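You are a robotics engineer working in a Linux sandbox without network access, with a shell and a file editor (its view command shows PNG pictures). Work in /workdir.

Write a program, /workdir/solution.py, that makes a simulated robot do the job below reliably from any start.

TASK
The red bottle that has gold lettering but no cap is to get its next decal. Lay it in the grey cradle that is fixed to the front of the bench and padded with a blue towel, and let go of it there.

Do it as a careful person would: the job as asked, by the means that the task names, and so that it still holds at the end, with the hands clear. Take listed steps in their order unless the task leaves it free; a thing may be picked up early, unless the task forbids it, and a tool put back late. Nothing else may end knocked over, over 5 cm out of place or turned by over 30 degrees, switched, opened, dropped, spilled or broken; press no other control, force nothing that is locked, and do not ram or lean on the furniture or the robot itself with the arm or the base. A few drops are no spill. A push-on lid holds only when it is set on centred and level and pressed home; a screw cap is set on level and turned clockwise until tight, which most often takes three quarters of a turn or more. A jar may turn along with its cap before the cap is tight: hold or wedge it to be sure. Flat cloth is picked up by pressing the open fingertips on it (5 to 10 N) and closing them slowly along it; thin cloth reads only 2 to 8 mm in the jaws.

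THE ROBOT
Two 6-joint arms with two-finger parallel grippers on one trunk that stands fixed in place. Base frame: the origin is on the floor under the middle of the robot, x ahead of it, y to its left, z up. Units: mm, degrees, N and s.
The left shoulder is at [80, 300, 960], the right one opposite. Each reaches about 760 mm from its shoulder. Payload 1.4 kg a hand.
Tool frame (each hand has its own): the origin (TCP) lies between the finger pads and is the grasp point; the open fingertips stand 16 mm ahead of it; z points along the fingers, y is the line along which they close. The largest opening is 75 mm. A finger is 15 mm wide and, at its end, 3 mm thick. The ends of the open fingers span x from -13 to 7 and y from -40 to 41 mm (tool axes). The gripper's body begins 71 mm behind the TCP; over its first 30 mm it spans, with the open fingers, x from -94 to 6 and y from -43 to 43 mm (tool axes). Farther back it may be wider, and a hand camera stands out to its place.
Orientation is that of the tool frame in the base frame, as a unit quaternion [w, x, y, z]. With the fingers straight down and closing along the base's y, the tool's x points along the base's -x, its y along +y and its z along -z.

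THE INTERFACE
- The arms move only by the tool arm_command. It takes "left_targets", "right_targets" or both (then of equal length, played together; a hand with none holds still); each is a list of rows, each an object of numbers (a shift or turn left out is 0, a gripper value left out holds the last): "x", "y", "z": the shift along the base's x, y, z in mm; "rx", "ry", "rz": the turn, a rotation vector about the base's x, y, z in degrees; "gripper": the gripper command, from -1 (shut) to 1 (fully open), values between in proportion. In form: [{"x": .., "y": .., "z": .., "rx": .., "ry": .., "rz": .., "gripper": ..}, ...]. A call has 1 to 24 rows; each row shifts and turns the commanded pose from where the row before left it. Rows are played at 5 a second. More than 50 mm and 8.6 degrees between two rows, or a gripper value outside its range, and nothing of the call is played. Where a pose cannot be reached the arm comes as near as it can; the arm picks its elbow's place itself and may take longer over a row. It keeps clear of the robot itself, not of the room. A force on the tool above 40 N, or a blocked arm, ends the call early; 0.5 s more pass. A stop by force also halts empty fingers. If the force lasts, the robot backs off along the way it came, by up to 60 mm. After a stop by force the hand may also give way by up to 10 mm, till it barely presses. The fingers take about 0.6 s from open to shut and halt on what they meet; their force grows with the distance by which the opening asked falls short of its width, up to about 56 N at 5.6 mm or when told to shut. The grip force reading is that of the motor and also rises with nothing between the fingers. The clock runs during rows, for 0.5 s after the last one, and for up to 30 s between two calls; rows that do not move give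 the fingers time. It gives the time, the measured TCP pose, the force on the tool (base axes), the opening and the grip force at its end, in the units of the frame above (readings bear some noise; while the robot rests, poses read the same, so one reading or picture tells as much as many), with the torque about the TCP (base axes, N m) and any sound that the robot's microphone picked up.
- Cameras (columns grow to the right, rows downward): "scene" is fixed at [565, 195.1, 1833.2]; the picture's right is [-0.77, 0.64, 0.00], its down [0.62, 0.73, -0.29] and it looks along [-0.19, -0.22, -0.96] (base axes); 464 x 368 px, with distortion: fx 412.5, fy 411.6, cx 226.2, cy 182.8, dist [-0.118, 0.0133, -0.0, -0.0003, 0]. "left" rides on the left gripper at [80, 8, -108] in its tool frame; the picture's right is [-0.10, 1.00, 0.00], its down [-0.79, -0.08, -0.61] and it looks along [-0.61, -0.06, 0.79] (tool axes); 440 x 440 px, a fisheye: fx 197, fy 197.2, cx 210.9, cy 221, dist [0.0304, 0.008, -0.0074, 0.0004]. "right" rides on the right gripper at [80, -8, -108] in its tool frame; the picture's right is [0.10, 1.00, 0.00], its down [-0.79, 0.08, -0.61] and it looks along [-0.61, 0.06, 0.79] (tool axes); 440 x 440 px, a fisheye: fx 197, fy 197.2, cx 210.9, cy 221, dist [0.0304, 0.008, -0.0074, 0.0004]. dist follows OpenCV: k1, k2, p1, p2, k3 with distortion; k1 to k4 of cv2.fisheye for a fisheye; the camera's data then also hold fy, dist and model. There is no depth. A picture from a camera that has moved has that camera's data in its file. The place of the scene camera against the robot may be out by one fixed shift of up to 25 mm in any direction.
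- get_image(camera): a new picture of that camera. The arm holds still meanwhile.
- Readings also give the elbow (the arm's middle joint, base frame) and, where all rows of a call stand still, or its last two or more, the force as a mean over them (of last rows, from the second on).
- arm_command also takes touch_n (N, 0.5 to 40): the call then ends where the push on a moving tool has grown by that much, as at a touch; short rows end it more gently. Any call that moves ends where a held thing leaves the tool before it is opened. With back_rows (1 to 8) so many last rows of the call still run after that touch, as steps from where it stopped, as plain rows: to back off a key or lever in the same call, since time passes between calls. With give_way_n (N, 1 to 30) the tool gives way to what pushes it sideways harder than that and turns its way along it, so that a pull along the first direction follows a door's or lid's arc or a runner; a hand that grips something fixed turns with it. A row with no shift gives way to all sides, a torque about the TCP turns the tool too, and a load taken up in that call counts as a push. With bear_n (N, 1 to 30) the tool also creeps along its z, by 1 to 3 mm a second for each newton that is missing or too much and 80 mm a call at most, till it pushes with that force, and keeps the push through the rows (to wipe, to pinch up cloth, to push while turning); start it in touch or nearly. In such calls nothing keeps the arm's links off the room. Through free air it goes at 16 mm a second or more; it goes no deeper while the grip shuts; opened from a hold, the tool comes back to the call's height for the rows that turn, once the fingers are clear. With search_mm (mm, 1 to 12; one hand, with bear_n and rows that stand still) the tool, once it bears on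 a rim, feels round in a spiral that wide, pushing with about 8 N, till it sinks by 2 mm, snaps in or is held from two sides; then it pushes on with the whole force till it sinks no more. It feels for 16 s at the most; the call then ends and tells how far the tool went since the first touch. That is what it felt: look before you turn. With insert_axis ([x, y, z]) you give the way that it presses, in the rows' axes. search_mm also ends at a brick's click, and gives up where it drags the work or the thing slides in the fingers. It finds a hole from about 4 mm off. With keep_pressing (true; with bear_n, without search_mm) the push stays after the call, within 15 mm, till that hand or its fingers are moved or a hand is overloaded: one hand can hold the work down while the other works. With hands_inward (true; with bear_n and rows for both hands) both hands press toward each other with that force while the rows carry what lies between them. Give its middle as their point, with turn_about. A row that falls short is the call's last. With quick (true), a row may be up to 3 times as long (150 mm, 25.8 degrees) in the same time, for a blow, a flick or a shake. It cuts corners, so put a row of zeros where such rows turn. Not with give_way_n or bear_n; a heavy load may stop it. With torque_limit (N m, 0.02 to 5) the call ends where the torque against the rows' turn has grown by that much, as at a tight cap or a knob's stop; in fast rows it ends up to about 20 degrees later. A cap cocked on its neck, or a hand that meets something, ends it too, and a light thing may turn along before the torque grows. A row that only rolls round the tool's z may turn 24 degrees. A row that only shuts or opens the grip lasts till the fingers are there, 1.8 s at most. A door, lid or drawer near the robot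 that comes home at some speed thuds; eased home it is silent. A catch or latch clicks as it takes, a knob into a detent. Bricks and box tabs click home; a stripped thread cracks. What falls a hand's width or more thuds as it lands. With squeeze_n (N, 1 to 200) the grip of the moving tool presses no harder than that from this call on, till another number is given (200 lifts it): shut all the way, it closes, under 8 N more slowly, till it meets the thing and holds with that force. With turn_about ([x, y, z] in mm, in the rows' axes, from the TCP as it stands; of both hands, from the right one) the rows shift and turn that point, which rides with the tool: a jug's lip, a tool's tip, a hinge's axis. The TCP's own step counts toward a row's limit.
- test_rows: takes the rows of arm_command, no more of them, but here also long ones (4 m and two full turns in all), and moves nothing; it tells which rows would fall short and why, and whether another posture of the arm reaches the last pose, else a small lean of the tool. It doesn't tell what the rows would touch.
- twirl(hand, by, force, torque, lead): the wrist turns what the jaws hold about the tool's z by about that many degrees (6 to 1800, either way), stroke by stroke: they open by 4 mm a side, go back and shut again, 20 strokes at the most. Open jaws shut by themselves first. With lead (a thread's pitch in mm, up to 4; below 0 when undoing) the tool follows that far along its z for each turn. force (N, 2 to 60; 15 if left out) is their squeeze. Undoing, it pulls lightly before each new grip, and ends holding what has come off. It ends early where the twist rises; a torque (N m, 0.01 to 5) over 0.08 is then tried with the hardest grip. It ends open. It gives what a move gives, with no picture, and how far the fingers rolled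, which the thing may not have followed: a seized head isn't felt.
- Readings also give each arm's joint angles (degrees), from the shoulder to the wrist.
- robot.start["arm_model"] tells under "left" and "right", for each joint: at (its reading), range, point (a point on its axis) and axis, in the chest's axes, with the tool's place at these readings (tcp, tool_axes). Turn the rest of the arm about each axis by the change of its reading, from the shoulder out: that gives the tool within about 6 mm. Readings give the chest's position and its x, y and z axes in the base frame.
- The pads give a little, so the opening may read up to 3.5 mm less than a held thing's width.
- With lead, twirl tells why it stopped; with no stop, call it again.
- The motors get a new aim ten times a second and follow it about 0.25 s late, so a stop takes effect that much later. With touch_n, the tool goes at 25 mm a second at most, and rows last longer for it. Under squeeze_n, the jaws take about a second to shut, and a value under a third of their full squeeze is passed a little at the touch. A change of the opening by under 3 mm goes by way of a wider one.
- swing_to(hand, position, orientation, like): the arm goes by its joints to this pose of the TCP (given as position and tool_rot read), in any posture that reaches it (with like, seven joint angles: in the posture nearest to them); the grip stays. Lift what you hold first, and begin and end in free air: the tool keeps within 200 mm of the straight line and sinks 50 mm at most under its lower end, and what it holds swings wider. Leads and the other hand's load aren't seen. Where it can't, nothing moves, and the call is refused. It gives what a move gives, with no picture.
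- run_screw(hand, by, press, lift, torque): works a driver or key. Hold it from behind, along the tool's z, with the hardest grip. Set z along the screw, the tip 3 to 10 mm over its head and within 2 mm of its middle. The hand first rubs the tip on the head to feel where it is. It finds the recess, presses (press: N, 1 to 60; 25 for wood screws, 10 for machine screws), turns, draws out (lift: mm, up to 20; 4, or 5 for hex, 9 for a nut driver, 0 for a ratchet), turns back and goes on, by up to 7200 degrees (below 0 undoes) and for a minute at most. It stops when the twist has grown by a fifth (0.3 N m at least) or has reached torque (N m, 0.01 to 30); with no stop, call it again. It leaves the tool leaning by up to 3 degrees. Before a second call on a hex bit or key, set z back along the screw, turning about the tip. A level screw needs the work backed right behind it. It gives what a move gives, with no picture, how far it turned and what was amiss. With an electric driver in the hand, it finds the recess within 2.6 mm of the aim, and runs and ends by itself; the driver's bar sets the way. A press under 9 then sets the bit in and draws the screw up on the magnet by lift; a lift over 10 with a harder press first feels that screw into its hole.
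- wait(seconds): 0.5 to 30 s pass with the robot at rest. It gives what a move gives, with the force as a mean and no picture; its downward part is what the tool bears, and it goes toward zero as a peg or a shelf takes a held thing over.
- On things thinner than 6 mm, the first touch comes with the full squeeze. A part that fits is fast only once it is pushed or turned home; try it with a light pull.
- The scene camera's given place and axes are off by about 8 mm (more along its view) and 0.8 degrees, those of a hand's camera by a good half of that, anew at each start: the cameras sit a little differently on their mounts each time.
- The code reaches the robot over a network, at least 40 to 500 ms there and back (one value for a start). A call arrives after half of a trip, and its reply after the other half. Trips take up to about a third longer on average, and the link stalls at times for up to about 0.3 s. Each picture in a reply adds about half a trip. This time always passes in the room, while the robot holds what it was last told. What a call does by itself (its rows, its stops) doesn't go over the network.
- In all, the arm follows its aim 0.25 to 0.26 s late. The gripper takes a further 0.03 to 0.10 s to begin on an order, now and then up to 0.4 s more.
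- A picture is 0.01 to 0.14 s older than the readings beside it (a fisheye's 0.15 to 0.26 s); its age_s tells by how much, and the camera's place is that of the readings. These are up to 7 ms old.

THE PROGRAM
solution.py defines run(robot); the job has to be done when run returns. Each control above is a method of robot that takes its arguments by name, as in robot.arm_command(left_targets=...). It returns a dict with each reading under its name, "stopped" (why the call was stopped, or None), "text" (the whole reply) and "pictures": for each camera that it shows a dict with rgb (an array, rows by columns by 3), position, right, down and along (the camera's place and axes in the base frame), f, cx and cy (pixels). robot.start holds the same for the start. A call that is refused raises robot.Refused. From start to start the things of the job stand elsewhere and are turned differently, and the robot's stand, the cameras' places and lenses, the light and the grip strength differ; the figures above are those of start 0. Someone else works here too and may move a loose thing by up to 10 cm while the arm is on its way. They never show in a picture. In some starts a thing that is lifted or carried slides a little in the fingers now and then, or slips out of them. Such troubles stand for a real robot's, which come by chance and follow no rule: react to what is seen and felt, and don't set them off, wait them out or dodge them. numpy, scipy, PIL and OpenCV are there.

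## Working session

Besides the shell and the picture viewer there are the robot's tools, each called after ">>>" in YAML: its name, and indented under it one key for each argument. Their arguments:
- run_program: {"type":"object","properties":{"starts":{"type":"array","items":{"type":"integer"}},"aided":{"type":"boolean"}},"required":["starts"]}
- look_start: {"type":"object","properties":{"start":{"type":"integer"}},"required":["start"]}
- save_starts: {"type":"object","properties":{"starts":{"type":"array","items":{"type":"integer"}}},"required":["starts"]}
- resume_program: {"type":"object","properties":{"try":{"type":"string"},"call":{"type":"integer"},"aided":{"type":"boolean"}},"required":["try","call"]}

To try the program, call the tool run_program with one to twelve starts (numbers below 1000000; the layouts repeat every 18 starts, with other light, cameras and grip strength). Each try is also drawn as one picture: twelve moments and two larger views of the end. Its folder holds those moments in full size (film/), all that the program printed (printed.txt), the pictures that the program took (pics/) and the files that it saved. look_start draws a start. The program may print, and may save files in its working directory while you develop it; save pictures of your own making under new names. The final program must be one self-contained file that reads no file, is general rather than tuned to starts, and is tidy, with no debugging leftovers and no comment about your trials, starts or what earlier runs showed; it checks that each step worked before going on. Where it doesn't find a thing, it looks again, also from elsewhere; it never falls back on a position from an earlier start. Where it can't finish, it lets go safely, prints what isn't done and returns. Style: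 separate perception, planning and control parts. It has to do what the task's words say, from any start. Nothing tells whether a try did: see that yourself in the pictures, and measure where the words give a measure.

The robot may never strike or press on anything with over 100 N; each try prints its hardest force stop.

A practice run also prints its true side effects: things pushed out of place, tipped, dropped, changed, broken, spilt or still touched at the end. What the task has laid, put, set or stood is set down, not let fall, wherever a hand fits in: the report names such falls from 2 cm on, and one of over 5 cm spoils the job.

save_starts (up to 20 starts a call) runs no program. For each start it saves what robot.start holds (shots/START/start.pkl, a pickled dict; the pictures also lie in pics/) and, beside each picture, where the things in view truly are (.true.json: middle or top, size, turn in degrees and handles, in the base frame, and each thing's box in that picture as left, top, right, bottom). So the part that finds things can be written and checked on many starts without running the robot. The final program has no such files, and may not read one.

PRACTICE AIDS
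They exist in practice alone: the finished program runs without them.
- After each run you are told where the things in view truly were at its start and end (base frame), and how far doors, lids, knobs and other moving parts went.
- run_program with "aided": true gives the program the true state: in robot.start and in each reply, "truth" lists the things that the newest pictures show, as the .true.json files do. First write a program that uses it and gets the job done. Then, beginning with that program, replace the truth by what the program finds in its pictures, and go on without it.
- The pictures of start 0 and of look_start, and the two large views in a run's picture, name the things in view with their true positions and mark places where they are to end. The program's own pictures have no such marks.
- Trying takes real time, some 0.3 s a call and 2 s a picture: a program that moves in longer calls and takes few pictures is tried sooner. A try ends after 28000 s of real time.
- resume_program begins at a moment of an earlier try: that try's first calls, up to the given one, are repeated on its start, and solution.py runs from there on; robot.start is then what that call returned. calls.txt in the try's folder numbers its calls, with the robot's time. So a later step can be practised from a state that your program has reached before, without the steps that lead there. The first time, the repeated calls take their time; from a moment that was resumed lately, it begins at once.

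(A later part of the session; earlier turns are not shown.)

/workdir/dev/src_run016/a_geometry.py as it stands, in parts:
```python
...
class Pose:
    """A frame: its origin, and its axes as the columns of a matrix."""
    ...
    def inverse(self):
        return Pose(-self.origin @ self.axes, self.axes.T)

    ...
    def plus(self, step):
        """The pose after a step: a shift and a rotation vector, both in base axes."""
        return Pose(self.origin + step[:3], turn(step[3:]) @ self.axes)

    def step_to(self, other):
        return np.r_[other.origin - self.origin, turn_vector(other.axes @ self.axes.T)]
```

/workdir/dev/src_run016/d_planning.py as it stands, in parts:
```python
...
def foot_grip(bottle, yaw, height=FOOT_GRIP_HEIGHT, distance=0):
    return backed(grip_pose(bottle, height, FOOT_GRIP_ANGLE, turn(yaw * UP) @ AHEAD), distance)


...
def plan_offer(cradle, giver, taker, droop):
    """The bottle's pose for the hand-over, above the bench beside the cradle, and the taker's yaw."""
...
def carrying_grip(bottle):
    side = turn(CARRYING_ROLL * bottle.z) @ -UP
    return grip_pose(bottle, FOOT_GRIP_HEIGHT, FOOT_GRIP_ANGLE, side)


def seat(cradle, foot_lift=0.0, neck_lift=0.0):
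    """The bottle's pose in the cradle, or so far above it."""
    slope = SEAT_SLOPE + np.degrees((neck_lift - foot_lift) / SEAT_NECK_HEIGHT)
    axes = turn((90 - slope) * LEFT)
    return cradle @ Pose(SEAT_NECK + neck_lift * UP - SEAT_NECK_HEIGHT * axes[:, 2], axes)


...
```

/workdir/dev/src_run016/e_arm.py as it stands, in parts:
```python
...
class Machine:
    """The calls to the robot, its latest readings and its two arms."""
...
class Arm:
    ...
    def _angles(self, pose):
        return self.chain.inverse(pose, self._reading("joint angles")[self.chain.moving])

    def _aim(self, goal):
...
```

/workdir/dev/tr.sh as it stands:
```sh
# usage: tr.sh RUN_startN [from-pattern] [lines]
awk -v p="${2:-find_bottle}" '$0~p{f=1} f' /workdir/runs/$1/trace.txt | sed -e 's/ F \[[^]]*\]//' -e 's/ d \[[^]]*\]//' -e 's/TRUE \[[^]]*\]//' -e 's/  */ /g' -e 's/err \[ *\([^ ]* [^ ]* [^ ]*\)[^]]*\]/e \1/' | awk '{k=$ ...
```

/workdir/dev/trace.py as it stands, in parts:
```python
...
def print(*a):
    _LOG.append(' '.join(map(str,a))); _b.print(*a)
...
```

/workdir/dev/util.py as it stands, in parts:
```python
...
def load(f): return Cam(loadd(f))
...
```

View /workdir/runs/016_start206/film.png

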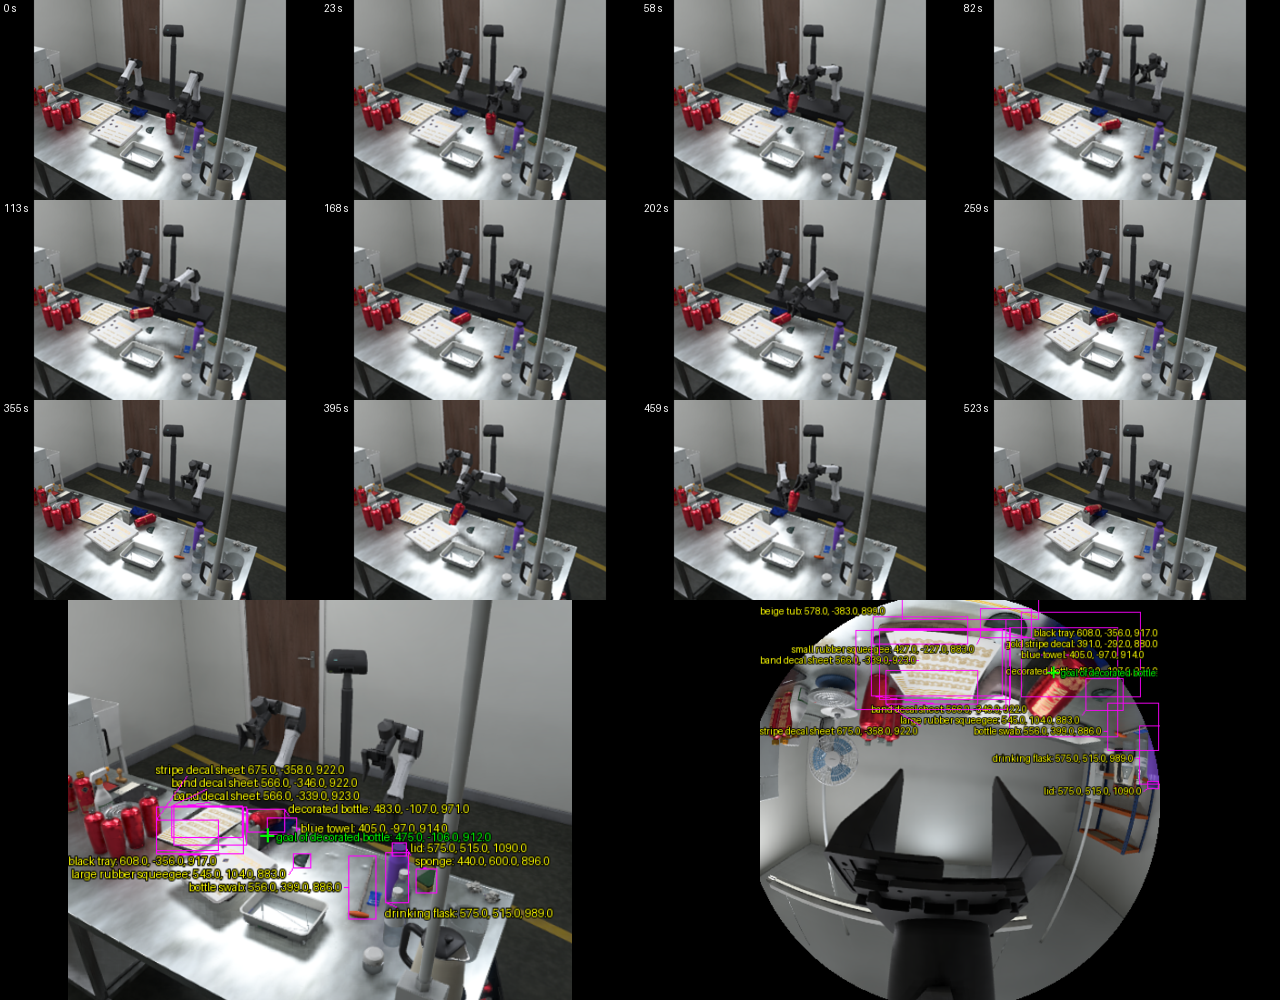

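```bash
cd /workdir && grep -n "put_back" -A12 runs/016_start206/trace.txt | sed -e 's/ F \[[^]]*\]//' -e 's/ d \[[^]]*\]//' -e 's/  */ /g' | grep -v 'pic [a-z]*$' | tail -26 | cut -c1-170; sed -n 36,48p runs/016_start206/calls.txt | cut -c1-300; grep -n "^\[3[89]\]\|^\[4[0-4]\]" runs/016_start206/trace.txt | cut -c1-260
```

```text
195-[139] 243.0 l to [ 462. 38. 1170.] err [-0.7 0.7 3.6 -0.3 -0.1 -0.1] w 74.6 0.0 load 0.0
196-[140] 245.8 l to [ 310. 300. 1170.] err [-2.8 -0.2 4.5 -0.2 -0.8 -0.1] w 74.6 0.1 load 0.0
--
249: >> put_back
251- fit#54 Xchoose 0.75 c [ 623.6 -65.9 1132.6] tilt 109.0 hd 146 | h 196.1 off [-2. 0.6 -1.5] alpha -143.0 side 0.8
252-[174] 295.4 l to [ 475. 38. 1121.] err [ 50.9 -39. -14.6 -46.8 -70.5 -0.9] w 26.7 53.3 load 1.0 UNREACH
254- fit#55 Xchoose 0.70 c [ 604.3 -52.8 1100.5] tilt 84.7 hd 146 | h 196.1 off [-2.2 0.8 -1.6] alpha -143.0 side 0.8
255-[177] 305.6 l to [ 475. 38. 1086.] err [ 15.9 -14.9 -5.7 -40.4 -60.7 -0.7] w 26.7 53.7 load 1.0 UNREACH
256-[182] 328.6 l to [ 475. 38. 1071.] err [-40. 25. -33.1 -29.9 -45.7 -0.8] w 26.7 52.7 load 0.0 UNREACH
257-[183] 329.7 l to [ 435. 63. 1038.] err [ 0. 0. -0.1 0. 0.1 0. ] w 26.6 53.2 load 0.0
258-[184] grip left_targets 1.0 -> 74.5 74.9
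259-[185] 332.2 l to [ 412. 77. 1118.] err [ 20.1 -11.6 -89.3 0.6 0.4 0.1] w 74.5 0.0 load 0.0 UNREACH
260-[186] 335.3 l to [ 432. 66. 1170.] err [-2.4 1. -3.9 0.5 0.8 -0.1] w 74.5 0.0 load 0.0
261-[187] 337.9 l to [ 310. 300. 1170.] err [-2.4 1.4 -2.6 0.2 0.1 -0. ] w 74.5 0.1 load 0.0
--
317: >> put_back
319- fit#70 Xchoose 0.77 c [ 642.2 -62.3 1066.3] tilt 60.8 hd 148 | h 195.2 off [-6.2 -0.4 1.4] alpha 167.6 side -0.1
320-[221] 388.7 l to [ 489. 34. 1120.] err [ 45.1 -29. -3.5 -19.8 -31.7 -0.4] w 26.7 52.7 load 1.0 UNREACH
322- fit#71 Xchoose 0.84 c [ 586.5 -27.6 1046. ] tilt 37.1 hd 148 | h 195.2 off [-6.3 -0.4 1.4] alpha 167.3 side -0.3
323-[223] 391.3 l to [ 489. 34. 1085.] err [ 33.5 -23.6 15.6 -17.3 -27.7 -0.2] w 26.7 53.0 load 1.0 UNREACH
324-[226] 403.4 l to [ 489. 34. 1070.] err [ -6.5 4.4 -0.6 -9.6 -15.8 0. ] w 26.7 52.6 load 0.0 UNREACH
325-[227] 404.6 l to [ 483. 39. 1069.] err [-0.4 -0.5 0.1 0. 0. 0. ] w 26.7 52.5 load 0.0
326-[228] grip left_targets 1.0 -> 74.5 74.9
327-[229] 407.8 l to [ 442. 63. 1150.] err [ 39. -23.2 -61.1 -1.2 -1.9 0.1] w 74.5 0.1 load 0.0 UNREACH
328-[230] 410.2 l to [ 468. 48. 1170.] err [-0.2 1. -2.6 0.2 0.5 -0. ] w 74.5 0.1 load 0.0
329-[231] 413.0 l to [ 310. 300. 1170.] err [-1.4 1. -0.7 0.2 0.2 -0. ] w 74.5 0.0 load 0.0
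36 49.6 s arm_command
37 49.7 s get_image
38 51.3 s arm_command
39 53.0 s arm_command
40 55.2 s arm_command
41 56.6 s arm_command
42 58.2 s arm_command
43 61.4 s arm_command
44 65.0 s arm_command
45 66.2 s arm_command
46 67.8 s arm_command
47 70.9 s arm_command
48 74.7 s arm_command
56:[38] grip right_targets -1.0 -> 26.6 71.2
57:[39] 53.0 r to [ 492.   89. 1063.] err [ 0.4 -0.1  1.2  0.1 -0.  -0.1] F [0.4, -0.2, -1.4] w 71.2 53.0 load 0.5
58:[40] 55.2 l to [ 517.  133. 1208.] err [-0.4  0.2  0.9 -0.4 -0.   0.2] F [7.4, -2.2, 7.1] w 26.6 52.8 load 0.0
59:[41] 56.6 l to [ 516.  133. 1209.] err [ 0.3 -0.6 -0.9 -0.   0.1  0.1] F [0.0, 0.0, -0.7] w 26.6 53.1 load 0.0
60:[42] grip left_targets 1.0 -> 74.6 71.2
61:[43] 61.4 l to [ 446.  179. 1239.] err [ 0.4  0.8 -5.1  0.   0.8 -0.1] F [3.3, 0.4, 2.8] w 74.6 0.0 load 0.0
64:[44] 65.0 r to [ 397. -123. 1026.] err [ 17.2  38.3  13.8  -6.  -13.7  -1.5] F [-2.8, -0.5, -0.9] w 0.1 38.4 load 0.0
```

```bash
cd /workdir && sh dev/tr.sh 016_start201 lay_down 60; ls dev; cat dev/build.sh; cat dev/faults.py
```

```text
 >> lay_down
 !! ['stopped in row 17 (right hand): the arm was blocked; the commanded pose is now the measured one']
[53] 89.4 r to [ 467. 1. 1026.] e -12.3 -5.6 -44. w 68.8 52.3 load 1.0
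 >> lay_down
[54] 91.4 r to [ 467. 1. 1026.] e 4.2 1.7 -2. w 68.8 53.0 load 1.0
[55] 94.0 l to [ 477. 126. 1075.] e -1. 1.1 -2.2 w 75.0 0.1 load 0.0
 fit#15 CRADLE 0.80 
 fit#16 BOTTLE 0.42 in cradle [ 3.9 5.5 177.1] tilt 75.2 hd -6.1 seatmiss [ 6. 16. 90. 5. 3. 82.]
[58] 98.2 r to [474. -10. 979.] e 3.7 0.8 -0.1 w 68.8 52.8 load 1.0
 fit#17 BOTTLE 0.58 in cradle [ 9.7 1.1 132.4] tilt 75.2 hd 2.2 seatmiss [ 1. 3. 46. 1. 4. 37.]
[62] 104.4 r to [471. -9. 964.] e 0.1 0.4 3.1 w 68.8 53.1 load 1.0
 fit#18 BOTTLE 0.62 in cradle [ 8.5 -1.5 112.6] tilt 80.8 hd -0.5 seatmiss [ 4. 1. 36. 2. 2. 10.]
[65] 109.9 r to [472. -8. 947.] e -2.2 1.8 -1.9 w 68.8 52.8 load 1.0
 fit#19 BOTTLE 0.55 in cradle [13.4 0.9 98.6] tilt 74.1 hd -0.2 seatmiss [ 3. 1. 10. 5. 1. 5.]
[71] 121.4 r to [467. -9. 937.] e 1.9 0.5 0.3 w 68.8 51.8 load 0.0
 fit#20 BOTTLE 0.47 in cradle [11.1 -0.1 93.8] tilt 71.2 hd 1.3 seatmiss [3. 2. 0. 1. 2. 4.]
[73] 123.7 r to [469. -9. 937.] e 0.1 0.2 0.8 w 68.8 52.5 load 0.0
[74] grip right_targets 1.0 -> 75.0 74.9
[75] 128.6 r to [442. -80. 986.] e 4.6 -0.6 -3.4 w 75.0 0.1 load 0.0
 >> check_seat
[76] 130.4 l to [ 507. 121. 1085.] e -0.3 1.8 0.4 w 75.0 0.0 load 0.0
 fit#21 CRADLE 0.79 
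 fit#22 BOTTLE 0.53 in cradle [10.3 2.5 92.1] tilt 72.2 hd -2.0 seatmiss [1. 6. 0. 1. 0. 1.]
[79] 135.4 r to [ 446. -81. 1170.] e 6.8 2.2 -0.9 w 75.0 0.0 load 0.0
[80] 138.1 r to [ 310. -300. 1170.] e 2.7 1. -1.4 w 75.0 0.3 load 0.0
[81] 141.3 l to [ 506. 123. 1170.] e 2.9 -1.2 -5.2 w 75.0 0.0 load 0.0
[82] 144.1 l to [ 310. 300. 1170.] e -1.4 0.8 0.3 w 75.0 0.2 load 0.0
Done: the bottle lies in the cradle and the hands are clear.
build.sh
cr.pkl
cr_ref.pkl
cradle_ba.py
cradle_ba2.py
e1.py
e10.py
e2.py
e3.py
e4.py
e5.py
e6.py
e7.py
e8.py
e9.py
faults.py
finger_ba.py
lib0.py
lib1.py
m1.png
m2.png
m3.png
mont.py
obs.py
prof.py
reach.py
showfits.py
src_run011
src_run012
src_run016
sub.py
summ.py
tr.sh
trace.py
util.py
zoomfit.py
cd /workdir; cat src/[a-z]_*.py > solution.py; [ "$1" = final ] || cat dev/trace.py $1 >> solution.py; python3 -c "import ast;ast.parse(open('solution.py').read())"

# ---- dev fault injection (aided only), chosen by layout
_LAY=[(582,205),(550,247),(660,251),(469,299),(496,242),(620,310),(524,254),(622,323),(498,260),(661,304),(412,217),(518,253),(456,268),(547,242),(539,269),(470,291),(482,291),(419,239)]
def _once(owner,name,repl,times=1):
    get=(lambda: owner[name]) if isinstance(owner,dict) else (lambda: getattr(owner,name))
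    orig=get(); n=[0]
    def f(*a,**k):
        n[0]+=1
        return repl(orig,*a,**k) if n[0]<=times else orig(*a,**k)
    owner.__setitem__(name,f) if isinstance(owner,dict) else setattr(owner,name,f)
def _fail(msg): raise Trouble('INJECTED '+msg)
def f_wrong_scene(): _once(globals(),'spot_bottles',lambda o,v,c:[b.shifted(np.array([70,70,0.])) for b in o(v,c)])
def f_wrong_late(d): _once(Job,'pick_up',lambda o,s,b:o(s,b.shifted(np.array(d,float))))
def f_both(): _once(globals(),'pass_on',lambda o,g,t:_fail('both hold'))
def f_lay():
    _once(Job,'steer',lambda o,s,*a,**k:_fail('lay'),4)
def f_drop_lift():
    def r(o,s): s.left.set_jaws(OPEN); s.left.set_jaws(SHUT); s.left.check_hold()
    _once(Job,'hand_over',r)
def f_drop_offer():
    def r(o,s):
        def q(o2,arm,*a): arm.set_jaws(OPEN); arm.set_jaws(SHUT); arm.check_hold()
        _once(globals(),'see_bottle',q); o(s)
    _once(Job,'hand_over',r)
def f_drop_hover():
    def r(o,s,*a,**k): s.right.set_jaws(OPEN); s.right.set_jaws(OPEN); s.right.set_jaws(SHUT); s.right.check_hold()
    _once(Job,'steer',r)
def f_swivel(n):
    def r(o,s,l):
        s.machine.readings.update(s.machine.robot.arm_command(right_targets=[{'gripper':-1}]*2,squeeze_n=n))
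        hover=seat(s.cradle,95,92); s.right.move(carrying_grip(hover),STEADY)
        s.machine.readings.update(s.machine.robot.arm_command(right_targets=[{'gripper':-1}]*2,squeeze_n=200)); o(s,l)
    _once(Job,'lay_down',r)
def f_lying(h):
    def r(o,s):
        arm=s.left; b=lying_at(s.cradle.point([50,330,0])*[1,1,0]+(s.place.origin[2]+LYING_HEIGHT)*UP,h)
        g=plan_raising(arm.chain,b); print('lay plan',g and g.keywords)
        arm.move(g(b,share=1).shifted(40*UP),GENTLE)
        up=g(b,share=1); arm.move(up.turned(turn(-0.36*turn_vector(turn_onto(b.z,UP))),b.origin),GENTLE); arm.load=0.2; arm.move(arm.pose.shifted(-22*UP),GENTLE)
        s.machine.readings.update(s.machine.robot.arm_command(left_targets=[{'gripper':-1}]*2,squeeze_n=8))
        for sh in (0.55,0.4,0.2,0.02):
            with suppress(Trouble): arm.move(g(b,share=sh).shifted(-28*sh*sh*UP),GENTLE)
        s.machine.readings.update(s.machine.robot.arm_command(left_targets=[{'gripper':0.35}]*3,squeeze_n=200))
        _fail('laid')
    _once(Job,'hand_over',r)
_PLAN={0:f_wrong_scene,1:f_both,4:f_lay,6:f_drop_lift,8:f_drop_offer,11:f_drop_hover,12:lambda:f_swivel(25),
       13:lambda:f_wrong_late((60,-50,0)),14:lambda:f_wrong_late((75,0,0)),16:lambda:f_lying(20),15:lambda:f_lying(-70),17:lambda:f_lying(100),10:lambda:f_lying(190)}
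_run2=run
def run(robot):
    c=[t for t in robot.start['truth'] if t['name']=='decorated bottle'][0]['centre']
    k=int(np.argmin([np.hypot(c[0]-x,c[1]-y) for x,y in _LAY]))
    _PLAN[k](); _run2(robot)
```

```bash
cd /workdir && awk '/hand_over/{f=1} f' runs/016_start201/trace.txt | grep -v 'pic [a-z]*$' | sed -e 's/  */ /g' | head -42 | cut -c1-200; grep -l '!!' runs/01[12346]_*/trace.txt
```

```text
 >> hand_over
[24] 39.2 l to [ 574. 262. 1229.] err [-2.4 -0.5 0.9 -0.2 -0.1 0.3] F [-9.7, -3.0, -13.7] w 25.9 53.3 load 1.0
 fit#7 BOTTLE 0.87 d [ 0.2 -0.4 -0. -0.1 -0.2 0.1] c [ 557. 239.8 1143.2] tilt 17.0 hd 57 | h 192.3 off [ 0.2 -0.3 -0.6] alpha 107.4 side -0.1
[26] 43.6 r to [ 490. 143. 1074.] err [ 0.7 -0.7 2.7 0. -0.4 0. ] F [-0.1, -0.7, 0.5] w 75.1 0.1 load 0.0
 fit#8 BOTTLE 0.91 d [ 15.5 -6.5 -27.7 -4.3 2.9 -0.1] c [ 577.4 240.5 1112.5] tilt 22.2 hd 57 | h 20.6 off [ 35.7 -14.9 100.9] alpha 70.5 side -0.2
[28] 47.3 r to [ 533. 176. 1029.] err [ 0.5 0.4 2.6 0.2 -0.3 -0. ] F [-5.7, -4.8, -1.7] w 75.1 0.1 load 0.0
[29] 48.9 r to [ 533. 176. 1029.] err [-2.2 0. -2.7 -0.3 0.4 0. ] F [-1.0, -1.2, -1.9] w 75.1 0.1 load 0.0
[30] 50.6 r to [ 533. 176. 1029.] err [ 1.1 0.8 4.2 0.4 -0.2 -0.1] F [-4.7, -2.9, 0.2] w 75.1 0.0 load 0.0
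[31] 52.2 r to [ 533. 176. 1029.] err [-0.6 -0.1 -0.2 0.2 -0.1 -0.1] F [1.4, 1.3, 0.6] w 75.1 0.0 load 0.0
 fit#9 BOTTLE 0.94 d [ 0.3 2.9 1.6 -0.1 -0.5 0.2] c [ 576.7 243.6 1114.2] tilt 22.0 hd 58 | h -7.7 off [10.3 1. 41.6] alpha 76.0 side 0.5
[33] 55.2 r to [ 557. 212. 1021.] err [ 0.1 0.5 0.6 -0.1 0. 0.4] F [-0.8, -1.3, 0.8] w 75.1 0.2 load 0.0
 fit#10 BOTTLE 0.73 d [ 0.1 5.3 2.8 0.2 -0.3 0. ] c [ 576.4 248.6 1117.2] tilt 21.6 hd 58 | h -1.6 off [0.7 2.8 2.8] alpha 76.4 side -0.1
[35] 57.3 r to [ 557. 217. 1024.] err [-0.6 -0.3 -0.5 -0.2 -0. 0. ] F [-5.8, -6.1, -0.7] w 75.1 0.1 load 0.0
 fit#11 BOTTLE 0.67 d [-0.1 0.7 0.6 0.2 0.1 -0.1] c [ 576.5 249. 1117.8] tilt 21.5 hd 58 | h 0.6 off [0.1 0.2 0.6] alpha 76.2 side -0.3
[37] 60.0 r to [ 563. 228. 1055.] err [ 1. 0.1 3.8 0.4 -0.5 0.2] F [-0.1, -1.9, 0.3] w 75.1 0.0 load 0.0
[38] 61.6 r to [ 563. 228. 1055.] err [ 0.1 -1.9 -7.5 -0.7 0.7 -0.1] F [0.2, -0.6, 1.2] w 75.1 0.1 load 0.0
[39] 63.1 r to [ 563. 228. 1055.] err [ 1.3 0.5 -0.8 -0. 0. 0.1] F [-1.8, -3.1, -0.5] w 75.1 0.0 load 0.0
 fit#12 BOTTLE 0.76 d [ 2.5 0.1 4.7 -0.5 -0.1 0.1] c [ 578.9 250. 1122.2] tilt 22.0 hd 59 | h 29.8 off [-0.4 -1.1 -1.4] alpha 75.6 side 0.4
[41] 65.3 r to [ 566. 229. 1060.] err [ 1.8 0.9 -12.5 -0.7 0.8 -0. ] F [7.4, 8.1, 1.7] w 75.1 0.0 load 0.0
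[42] 67.0 r to [ 566. 229. 1060.] err [-1.6 -1.4 3. 0.4 -0.5 0. ] F [-7.6, -7.0, -3.5] w 75.1 0.0 load 0.0
[43] 68.6 r to [ 566. 229. 1060.] err [ 0.6 0.4 -0.4 -0.3 0.2 0. ] F [3.9, 4.5, 2.2] w 75.1 0.1 load 0.0
 fit#13 BOTTLE 0.72 d [ 2.8 1.4 -5.8 -0.2 0.3 -0.1] c [ 582.3 251.8 1116.1] tilt 22.4 hd 58 | h 39.2 off [ 1.1 -1.2 4.2] alpha 76.0 side -0.2
[45] 70.8 r to [ 569. 230. 1054.] err [ 0.1 0.1 -1. -0. -0.1 -0. ] F [5.8, 5.7, 0.6] w 75.1 0.0 load 0.0
 fit#14 BOTTLE 0.77 d [ 3.3 2.2 0.2 -0. -0. 0. ] c [ 585.6 254. 1116.3] tilt 22.4 hd 58 | h 32.6 off [ 0.7 -1.4 2.8] alpha 75.9 side -0.1
[47] grip right_targets -1.0 -> 25.9 68.8
[48] 74.9 r to [ 570. 230. 1051.] err [ 0.6 -0.7 11.6 0.8 -1.3 -0. ] F [2.4, 2.9, -1.0] w 68.8 53.2 load 0.5
[49] 77.3 l to [ 572. 263. 1217.] err [-0.1 -1.5 -2. -0.9 0.6 0.1] F [5.6, 0.6, 4.5] w 25.9 52.7 load 0.0
[50] 78.8 l to [ 572. 262. 1215.] err [ 0. -0.5 -0.5 -0.1 0.1 -0.1] F [4.9, 1.6, 4.6] w 25.9 53.1 load 0.0
[51] grip left_targets 1.0 -> 75.0 68.8
[52] 84.8 l to [ 498. 304. 1244.] err [ 0.6 0.5 -3.5 -0.1 0.3 0.1] F [5.7, 0.8, 5.5] w 75.0 0.2 load 0.0
 >> lay_down
 !! ['stopped in row 17 (right hand): the arm was blocked; the commanded pose is now the measured one']
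[53] 89.4 r to [ 467. 1. 1026.] err [-12.3 -5.6 -44. -3.2 9.3 -1.7] F [-6.5, -1.2, 0.6] w 68.8 52.3 load 1.0
 >> lay_down
[54] 91.4 r to [ 467. 1. 1026.] err [ 4.2 1.7 -2. -0.2 0.4 -0.2] F [-2.5, -0.8, -1.4] w 68.8 53.0 load 1.0
[55] 94.0 l to [ 477. 126. 1075.] err [-1. 1.1 -2.2 0.2 0.1 -0.1] F [0.1, 1.1, 0.9] w 75.0 0.1 load 0.0
 fit#15 CRADLE 0.80 d [ 6.2 -16.7 9.9 -1.4 -0.1 0.9] 
 fit#16 BOTTLE 0.42 d [-5.1 16.5 25.3 1.6 1. -5.7] in cradle [ 3.9 5.5 177.1] tilt 75.2 hd -6.1 seatmiss [ 6. 16. 90. 5. 3. 82.]
[58] 98.2 r to [474. -10. 979.] err [ 3.7 0.8 -0.1 -0.3 0.4 -0. ] F [-5.4, -1.3, -0.2] w 68.8 52.8 load 1.0
[59] 99.8 r to [474. -10. 979.] err [-0.9 -0.4 -5.9 -0.1 1.2 -0.1] F [4.4, 1.6, -0.1] w 68.8 52.6 load 1.0
[60] 101.6 r to [474. -10. 979.] err [ 1.8 0.2 -0.1 -0.2 -0.3 -0. ] F [-0.3, -0.1, -1.7] w 68.8 52.8 load 1.0
 fit#17 BOTTLE 0.58 d [ 3.8 -2.6 -1.7 -0.4 -2.9 2.2] in cradle [ 9.7 1.1 132.4] tilt 75.2 hd 2.2 seatmiss [ 1. 3. 46. 1. 4. 37.]
runs/013_start8/trace.txt
runs/014_start10/trace.txt
runs/014_start11/trace.txt
runs/016_start201/trace.txt
runs/016_start206/trace.txt
```

```bash
cd /workdir && ls runs/016_start201/film runs/016_start201/pics; cat dev/trace.py
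```

```text
runs/016_start201/film:
00_0s.png
01_12s.png
02_13s.png
03_25s.png
04_37s.png
05_55s.png
06_67s.png
07_85s.png
08_98s.png
09_110s.png
10_130s.png
11_144s.png

runs/016_start201/pics:
000_left.json
000_left.png
000_right.json
000_right.png
000_scene.json
000_scene.png
004_left.json
004_left.png
008_right.json
008_right.png
009_scene.json
009_scene.png
010_scene.json
010_scene.png
011_scene.json
011_scene.png
013_left.json
013_left.png
015_left.json
015_left.png
023_left.json
023_left.png
026_left.json
026_left.png
031_left.json
031_left.png
034_right.json
034_right.png
040_right.json
040_right.png
043_right.json
043_right.png
045_right.json
045_right.png
050_right.json
050_right.png
055_right.json
055_right.png
057_right.json
057_right.png
071_left.json
071_left.png
072_left.json
072_left.png
077_left.json
077_left.png
081_left.json
081_left.png
089_left.json
089_left.png
091_left.json
091_left.png
098_left.json
098_left.png
099_left.json
099_left.png


# ---- dev tracing
import pickle as _pk
np.set_printoptions(suppress=True, linewidth=200)
_LOG=[]; _FITS=[]; _last={}
import builtins as _b
def print(*a):
    _LOG.append(' '.join(map(str,a))); _b.print(*a)
def _wrapfit(meth):
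  orig=getattr(ShapeFinder,meth)
  def _s(self,guess,spread,window):
    f=orig(self,guess,spread,window)
    if meth=='choose': guess=f.pose
    name={id(BOTTLE):'BOTTLE',id(CRADLE):'CRADLE',id(FINGERS):'FINGERS'}[id(self.shape)]
    extra=f"c {f.pose.point(102*UP).round(1)} tilt {angle_between(f.pose.z,UP):.1f} hd {heading(f.pose.z):.0f}" if name=='BOTTLE' else ''
    if name=='BOTTLE' and _last['cam']!='scene':
        h=_last['arm'].pose.inverse()@f.pose; hh=-h.origin@h.z
        extra+=f" | h {hh:.1f} off {h.point(hh*UP).round(1)} alpha {np.degrees(np.arctan2(-h.z[0],h.z[2])):.1f} side {np.degrees(h.z[1]):.1f}"
        if 'cr' in _last and _last['cam']=='left':
            q=_last['cr'].inverse()@f.pose; extra=f"in cradle {q.point(102*UP).round(1)} tilt {angle_between(q.z,UP):.1f} hd {heading(q.z):.1f} seatmiss {misses(_last['cr'],f.pose,seat(_last['cr'])).round().ravel()}"
    if name=='CRADLE': _last['cr']=f.pose
    _LOG.append(f"   fit#{len(_FITS)} {name if meth=='search' else 'Xchoose'} {f.support:.2f} d {guess.step_to(f.pose).round(1)} {extra}")
    _FITS.append(dict(name=name,pic=_last['pic'],cam=_last['cam'],view=(self.view.pose.origin,self.view.pose.axes),guess=(guess.origin,guess.axes),fit=(f.pose.origin,f.pose.axes),support=f.support,spread=spread,window=window,hidden=None if self.hidden is None else np.packbits(self.hidden>0),truth=_last.get('t'),meth=meth))
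    return f
  setattr(ShapeFinder,meth,_s)
_wrapfit('search'); _wrapfit('choose')
_look=Arm.look
def _l(self): _last['arm']=self; return _look(self)
Arm.look=_l
_iw=is_wanted
def is_wanted(view,b):
    _LOG.append(f"   gold {gold_share(view,b):.3f} cap {cap_share(view,b):.2f}"); return _iw(view,b)
_move=Arm.move
def _m(self,goal,*a,**k):
    if self.side=='left': _last.pop('cr',None)
    R=self.machine.readings
    try: _move(self,goal,*a,**k)
    finally: _LOG.append(f"[{_last['n']}] {R['clock']} {self.side[0]} to {goal.origin.round()} err {goal.step_to(self.pose).round(1)} F {R[self.side+'_wrist_force']} w {R[self.side+'_gripper_width']} {R[self.side+'_gripper_force']} load {self.load}"+('' if self._angles(goal) is not None else ' UNREACH'))
Arm.move=_m
def _wrapstep(n):
    o=getattr(Job,n)
    def f(self,*a,**k): _LOG.append(f" >> {n}"); return o(self,*a,**k)
    setattr(Job,n,f)
for _n in 'stand_up pick_up hand_over lay_down check_seat let_go hand_back put_back find_bottle'.split(): _wrapstep(_n)
class _R:
    def __init__(s,r): s.r=r; s.start=r.start; s.Refused=r.Refused; _last['n']=0
    def __getattr__(s,n):
        def f(**k):
            r=getattr(s.r,n)(**k); _last['n']+=1
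            if n=='get_image':
                _last['pic']=r['pictures'][k['camera']]; _last['cam']=k['camera']; T={t['name']:t for t in r.get('truth',[])}
                if 'bottle cradle' in T: _last['C']=np.array(T['bottle cradle']['top'])-[0,0,32]
                t=_last['t']=T.get('decorated bottle')
                _LOG.append(f"[{_last['n']}]  pic {k['camera']}"+(f" TRUE {t['centre']} rel {t['centre']-_last.get('C',0*UP)} tilt {t['tilt']} yaw {t['yaw']}" if t else ''))
            else:
                odd=[l for l in r['text'].split('\n') if not l.startswith(('left','right','chest','clock','stops so far'))]
                if odd or r['stopped']: _LOG.append(f"   !! {odd}")
                rows=k.get('left_targets') or k.get('right_targets')
                if rows and 'gripper' in rows[0]: _LOG.append(f"[{_last['n']}] grip {list(k)[0]} {rows[-1]['gripper']} -> {r['left_gripper_width']} {r['right_gripper_width']}")
            return r
        return f
_run=run
def run(robot):
    try: _run(_R(robot))
    finally:
        open('trace.txt','w').write('\n'.join(_LOG)+'\n'); _pk.dump(_FITS,open('fits.pkl','wb'))
```

```bash
cd /workdir && python3 -c "
from PIL import Image
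import glob
fs=['runs/016_start201/film/07_85s.png','runs/016_start201/film/08_98s.png','runs/016_start201/pics/071_left.png','runs/016_start201/pics/057_right.png']
ims=[Image.open(f).convert('RGB') for f in fs]
print([i.size for i in ims])
ims=[i.resize((int(i.width*500/i.height),500)) for i in ims]
W=ims[0].width*2
m=Image.new('RGB',(W,1000))
for k,i in enumerate(ims): m.paste(i,((k%2)*ims[0].width,(k//2)*500))
m.save('dev/m1.png')
"; for s in 200 202 203 204 205 207 208 209 210 211; do grep -A1 -m1 ">> lay_down" runs/016_start$s/trace.txt | tail -1 | sed -e 's/  */ /g'; done
```

```text
[(640, 400), (640, 400), (440, 440), (440, 440)]
[48] 72.2 r to [ 464. -78. 1026.] err [ 0.2 -1.2 -4.2 -0.4 0.7 -0.2] F [1.6, 1.4, -0.2] w 70.4 58.9 load 1.0
[35] 55.0 r to [ 368. -82. 1026.] err [-1. -1.4 -3. -0.2 0.8 0.1] F [2.8, 1.4, -0.2] w 70.3 56.1 load 1.0
[41] 69.7 r to [ 454. -53. 1026.] err [ 0.7 -0.7 -10.2 -0.6 1.9 -0.1] F [1.4, 0.5, 0.3] w 70.2 54.9 load 1.0
[40] 59.2 r to [ 412. -59. 1026.] err [-1.1 -1.9 -7.2 -0.4 1.2 -0. ] F [2.0, 0.0, 0.6] w 70.4 55.8 load 1.0
[52] 75.0 r to [ 480. -29. 1026.] err [ 0.9 -1.2 -1. -0.3 0.2 -0.6] F [-4.1, -0.5, 0.5] w 70.1 59.2 load 1.0
[52] 83.2 r to [ 451. -17. 1026.] err [ 0.4 0.3 -4.1 -0.4 0.8 -0.1] F [6.2, 1.0, 0.9] w 70.4 54.3 load 1.0
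[41] 62.9 r to [ 419. -124. 1026.] err [-0.7 -0.5 -2.1 0.1 0.7 0. ] F [-0.2, -0.3, -0.1] w 70.0 59.6 load 1.0
[42] 65.4 r to [ 446. -33. 1026.] err [-1.3 -0.9 -2.8 -0.3 0.5 0.2] F [4.9, 1.4, -0.8] w 70.2 51.1 load 1.0
[36] 59.1 r to [ 407. -92. 1026.] err [-0.9 -0.2 -8.3 0. 1.5 -0.3] F [3.8, 0.1, 0.2] w 70.2 59.7 load 1.0
[36] 60.1 r to [ 516. -42. 1026.] err [-1. 0.2 0.3 0. 0.3 -0.2] F [0.9, -0.2, 0.8] w 70.4 52.1 load 1.0
```

View /workdir/dev/m1.png

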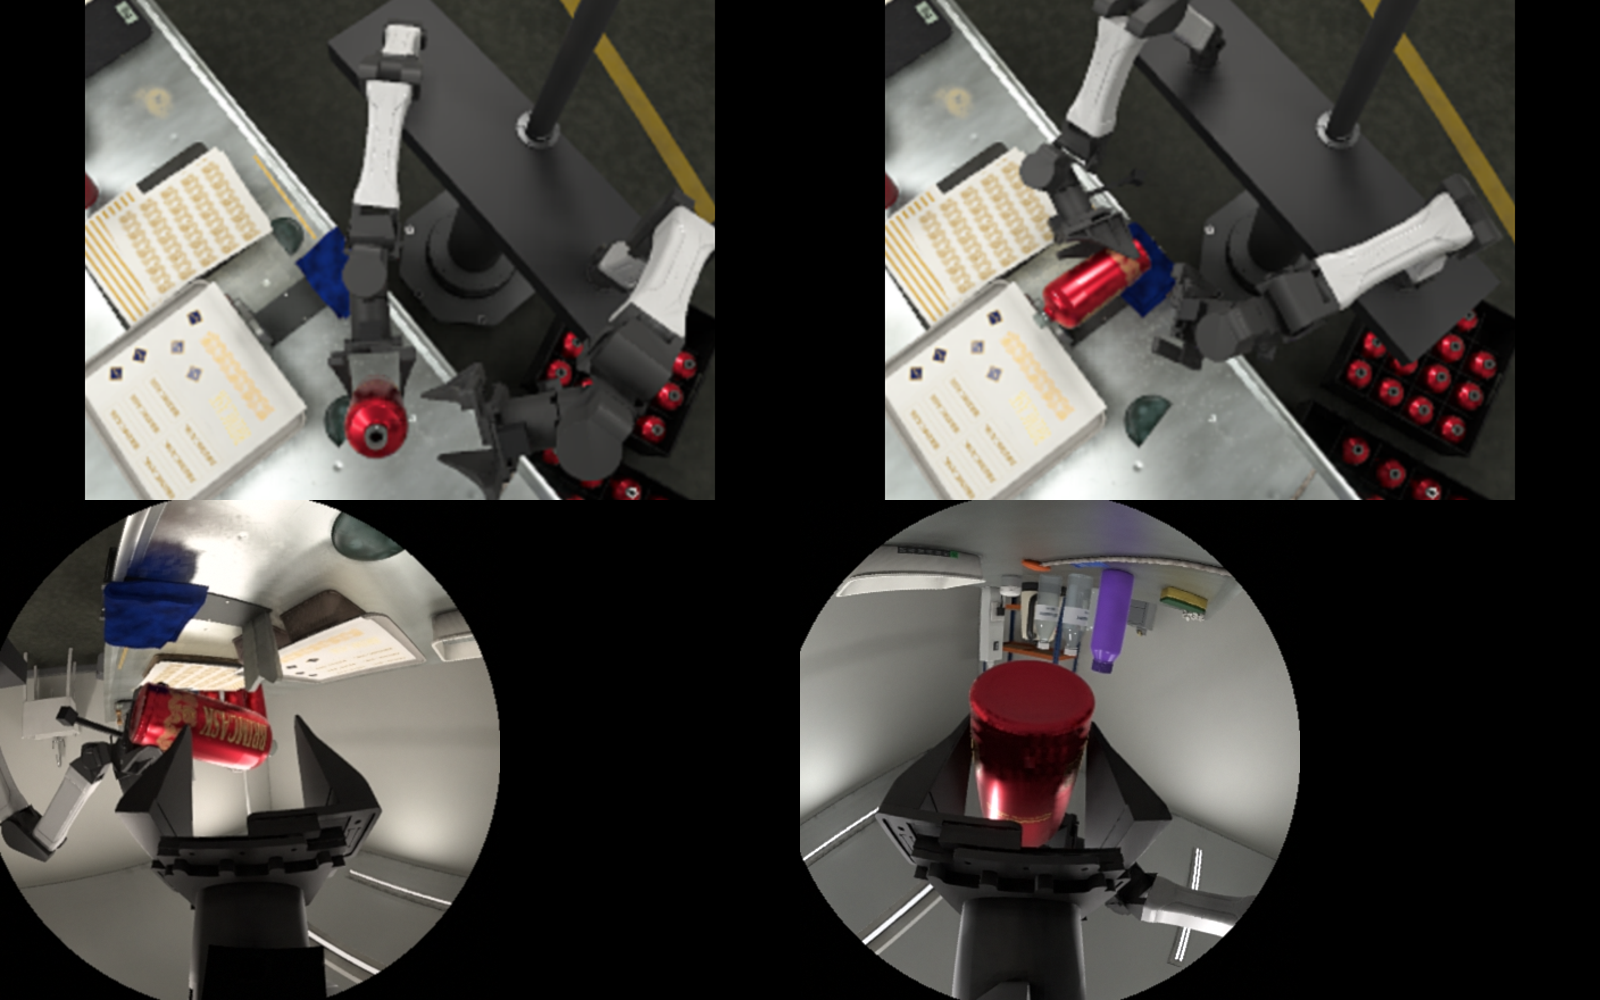

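```bash
cd /workdir; cat > dev/e11.py <<'E'
import sys,pickle,numpy as np
sys.path.insert(0,'/workdir')
exec(''.join(open(f'/workdir/src/{n}.py').read() for n in 'a_geometry b_vision c_things d_planning e_arm f_job'.split()))
np.set_printoptions(suppress=True,precision=1,linewidth=200)
st=pickle.load(open('/workdir/shots/0/start.pkl','rb'))
class R: start=st
m=Machine(R); L,Rr=m.arms
for cx,cy in [(522,1),(430,-100),(570,-42)]:
    cr=Pose(np.array([cx,cy,880.]),np.eye(3))
    b,yaw=plan_offer(cr,L.chain,Rr.chain,10)
    t0=foot_grip(b,yaw); Rr.held=t0.inverse()@b; Rr.load=1
    g=carrying_grip(seat(cr,75,72))
    print('step',t0.step_to(g),np.linalg.norm(t0.step_to(g)[3:]))
    for s in (0,.25,.5,.75,1):
        p=t0.plus(s*t0.step_to(g)); a=Rr._aim(p); print(s,p.origin,p.step_to(a),Rr._angles(p))
E
python3 dev/e11.py
```

```text
step [ -81.2 -223.4  -53.    27.7   65.1    9.5] 71.40033228565967
0 [ 547.9  224.4 1078.5] [-3.4  2.  64.   6.5 -6.9  0.6] [44.7 52.2 48.6 -7.7 79.8 -0.5]
0.25 [ 527.6  168.5 1065.2] [-0.1  5.2 60.9  6.2 -7.8  0.8] [ 39.3  39.3  71.5 -14.4  70.7  15.3]
0.5 [ 507.3  112.7 1052. ] [ 1.7  6.3 52.6  5.2 -7.7  1. ] [ 33.   31.4  86.9 -19.   60.   30.6]
0.75 [ 487.    56.8 1038.8] [ 3.2  5.6 42.9  3.9 -7.6  0.9] [ 25.9  26.5  98.9 -24.2  48.2  45.6]
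1 [ 466.7    1.  1025.5] [ 3.9  4.3 32.7  2.5 -7.2  0.8] [ 18.4  24.3 109.1 -31.1  36.   60.9]
step [ -91.3 -223.3  -53.    28.3   64.9   10.2] 71.5240288590751
0 [ 466.   123.3 1078.5] [ 0.7  5.4 58.3  6.5 -7.3  0.6] [ 43.2  19.8 100.8 -27.6  79.1  -0.6]
0.25 [ 443.2   67.5 1065.2] [ 3.   6.9 51.6  5.5 -7.5  0.8] [ 35.9  11.1 112.4 -26.8  68.   14.9]
0.5 [ 420.3   11.6 1052. ] [ 4.6  6.6 42.4  4.  -7.5  1. ] [ 27.    5.  121.9 -27.   54.5  29.4]
0.75 [ 397.5  -44.2 1038.8] [ 1.   3.8 22.4  2.  -5.8  1.4] [ 16.8   1.9 129.7 -28.3  39.5  42.8]
1 [ 374.7 -100.  1025.5] [-1.8  2.3 13.8  1.  -4.7  2. ] [  5.9   1.9 135.8 -29.7  23.9  54.4]
step [ -31.5 -223.1  -53.    29.1   64.6   11.5] 71.74827758657948
0 [ 546.2  181.1 1078.5] [-1.8  3.4 65.1  6.6 -7.7  0.6] [ 42.2  42.1  66.4 -15.5  79.7  -0.5]
0.25 [ 538.3  125.3 1065.2] [ 0.7  5.7 58.7  5.6 -7.9  0.8] [ 35.2  34.5  79.1 -16.7  68.4  14.9]
0.5 [ 530.5   69.6 1052. ] [ 2.1  6.1 50.1  4.3 -7.9  1.1] [ 27.4  30.5  87.7 -18.1  55.7  29.4]
0.75 [ 522.6   13.8 1038.8] [ 2.3  5.2 40.3  2.9 -7.7  1.4] [ 19.3  29.4  93.7 -20.3  42.3  43.5]
1 [ 514.7  -42.  1025.5] [ 1.2  3.7 30.9  1.7 -7.   1.7] [ 11.3  30.9  97.9 -24.1  29.1  57.9]
```

```bash
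cd /workdir
cat > solution.py <<'E'
def run(robot):
    s = robot.start
    print(s["text"][:1500])
    for c in ("scene", "left", "right"):
        r = robot.get_image(camera=c)
        print([(t["name"], t.get("centre"), t.get("tilt")) for t in r.get("truth", []) if t["name"] in ("decorated bottle", "blue towel")])
    print(r["right_position"], r["right_joint angles"])
E
```

```text
(no output)
```

>>> resume_program:
  try: "016_start201"
  call: 53
  aided: true

```text
start 201: the program crashed; ended at 91 s after 3 calls; force stops 0; side effects: work bottle is still touched; picture: runs/017_start201/film.png
truly, at the start (base frame, mm): decorated bottle middle [469.0, 299.0, 982.0], turned 174.0 degrees; bottle cradle top [525.0, -6.0, 912.0], turned -90.0 degrees; gold stripe decal middle [441.0, -192.0, 880.0], its own corners [[441.0, -87.0, 880.0], [434.0, -298.0, 880.0], [441.0, -298.0, 880.0], [448.0, -87.0, 880.0]], 100% lying open; small rubber squeegee middle [477.0, -127.0, 883.0], turned -180.0 degrees; sponge middle [490.0, 700.0, 896.0]; band decal sheet middle [616.0, -246.0, 922.0], its own corners [[494.0, -148.0, 922.0], [489.0, -338.0, 923.0], [738.0, -344.0, 923.0], [743.0, -154.0, 923.0]], 100% lying open; band decal sheet middle [616.0, -239.0, 923.0], its own corners [[499.0, -133.0, 922.0], [483.0, -322.0, 923.0], [732.0, -344.0, 923.0], [748.0, -155.0, 923.0]], 100% lying open; beige tub middle [628.0, -283.0, 899.0], turned -90.0 degrees; wad of backing paper middle [447.0, 858.0, 898.0], turned -90.0 degrees; blue towel middle [455.0, 3.0, 914.0], its own corners [[503.0, 67.0, 905.0], [505.0, -62.0, 914.0], [502.0, -54.0, 923.0], [495.0, 75.0, 911.0]], 51% lying open; black tray middle [658.0, -256.0, 917.0], turned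 -90.0 degrees; wad of backing paper middle [471.0, 928.0, 898.0], turned -90.0 degrees; bottle swab middle [606.0, 499.0, 886.0], turned 15.0 degrees; stripe decal sheet middle [725.0, -258.0, 922.0], its own corners [[639.0, -150.0, 922.0], [651.0, -375.0, 922.0], [811.0, -366.0, 922.0], [799.0, -142.0, 922.0]], 100% lying open
truly, at the end (base frame, mm): decorated bottle middle [516.0, -10.0, 1003.0], turned 136.0 degrees; blue towel middle [447.0, -6.0, 914.0], its own corners [[498.0, 68.0, 905.0], [504.0, -62.0, 914.0], [484.0, -75.0, 921.0], [484.0, 57.0, 923.0]], 57% lying open; small rubber squeegee middle [477.0, -127.0, 883.0], turned -180.0 degrees; gold stripe decal middle [441.0, -192.0, 880.0], its own corners [[441.0, -87.0, 880.0], [434.0, -298.0, 880.0], [441.0, -298.0, 880.0], [448.0, -87.0, 880.0]], 100% lying open; band decal middle [697.0, 40.0, 936.0], its own corners [[677.0, 128.0, 937.0], [681.0, -48.0, 937.0], [717.0, -47.0, 937.0], [713.0, 128.0, 937.0]], 100% lying open; seal decal middle [698.0, -84.0, 936.0], its own corners [[675.0, -78.0, 937.0], [692.0, -107.0, 936.0], [721.0, -90.0, 937.0], [704.0, -61.0, 936.0]], 100% lying open; large rubber squeegee middle [599.0, 199.0, 883.0], turned -76.0 degrees; band decal sheet middle [616.0, -239.0, 923.0], its own corners [[499.0, -133.0, 922.0], [483.0, -322.0, 923.0], [732.0, -344.0, 923.0], [748.0, -155.0, 923.0]], 100% lying open; band decal sheet middle [616.0, -246.0, 922.0], its own corners [[494.0, -148.0, 922.0], [489.0, -338.0, 923.0], [738.0, -344.0, 923.0], [743.0, -154.0, 923.0]], 100% lying open; seal decal middle [752.0, -5.0, 936.0], its own corners [[740.0, 16.0, 937.0], [731.0, -17.0, 937.0], [764.0, -26.0, 936.0], [773.0, 7.0, 936.0]], 100% lying open; pink tub middle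 [740.0, -77.0, 906.0], turned -101.0 degrees; seal decal middle [750.0, -60.0, 936.0], its own corners [[730.0, -46.0, 936.0], [736.0, -80.0, 936.0], [770.0, -74.0, 937.0], [764.0, -40.0, 936.0]], 100% lying open; name decal middle [745.0, 90.0, 936.0], its own corners [[726.0, 46.0, 936.0], [758.0, 44.0, 937.0], [764.0, 134.0, 936.0], [732.0, 136.0, 936.0]], 100% lying open; black tray middle [658.0, -256.0, 917.0], turned -90.0 degrees; beige tub middle [628.0, -283.0, 899.0], turned -90.0 degrees; white tray liner middle [778.0, 22.0, 937.0], its own corners [[634.0, 157.0, 945.0], [634.0, -113.0, 946.0], [923.0, -113.0, 936.0], [923.0, 157.0, 936.0]], 100% lying open
clock: 89.4
left_position: [498.2, 304.7, 1241.1]
left_tool_rot: [0.524, 0.069, 0.815, -0.237]
left_wrist_force: [0.8, -0.7, 0.2]
left_moment: [-0.02, 0.01, 0.0]
left_gripper_width: 75.1
left_gripper_force: 0.1
left_joint angles: [-15.1, 9.3, 0.0, 58.2, 49.1, 49.0, 1.3]
left_elbow: [121.6, 314.3, 1221.7]
right_position: [454.5, -4.6, 981.7]
right_tool_rot: [0.152, 0.042, 0.781, 0.604]
right_wrist_force: [-5.4, -0.7, 0.1]
right_moment: [-0.11, 0.28, -0.09]
right_gripper_width: 69.1
right_gripper_force: 52.7
right_joint angles: [18.5, 25.5, 0.0, 113.1, -27.1, 37.7, 61.7]
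right_elbow: [185.0, -257.6, 1197.8]
right joints allow a turn about the tool's z of: [50.0, -180.0]
chest position: [-0.1, 0.1, 960.0]
chest axes: [[1.0, 0.0, 0.0], [0.0, 1.0, 0.0], [0.0, 0.0, 1.0]]
stops so far: 1
stopped in row 17 (right hand): the arm was blocked; the commanded pose is now the measured one
[('decorated bottle', [500.0, -15.0, 971.0], 86), ('blue towel', [447.0, -6.0, 914.0], None)]
[('decorated bottle', [507.0, -13.0, 983.0], 84), ('blue towel', [447.0, -6.0, 914.0], None)]
[('decorated bottle', [514.0, -11.0, 998.0], 82), ('blue towel', [447.0, -6.0, 914.0], None)]
Traceback (most recent call last):
  File "solution.py", line 7, in run
    print(r["right_position"], r["right_joint angles"])
          ~^^^^^^^^^^^^^^^^^^
KeyError: 'right_position'
```

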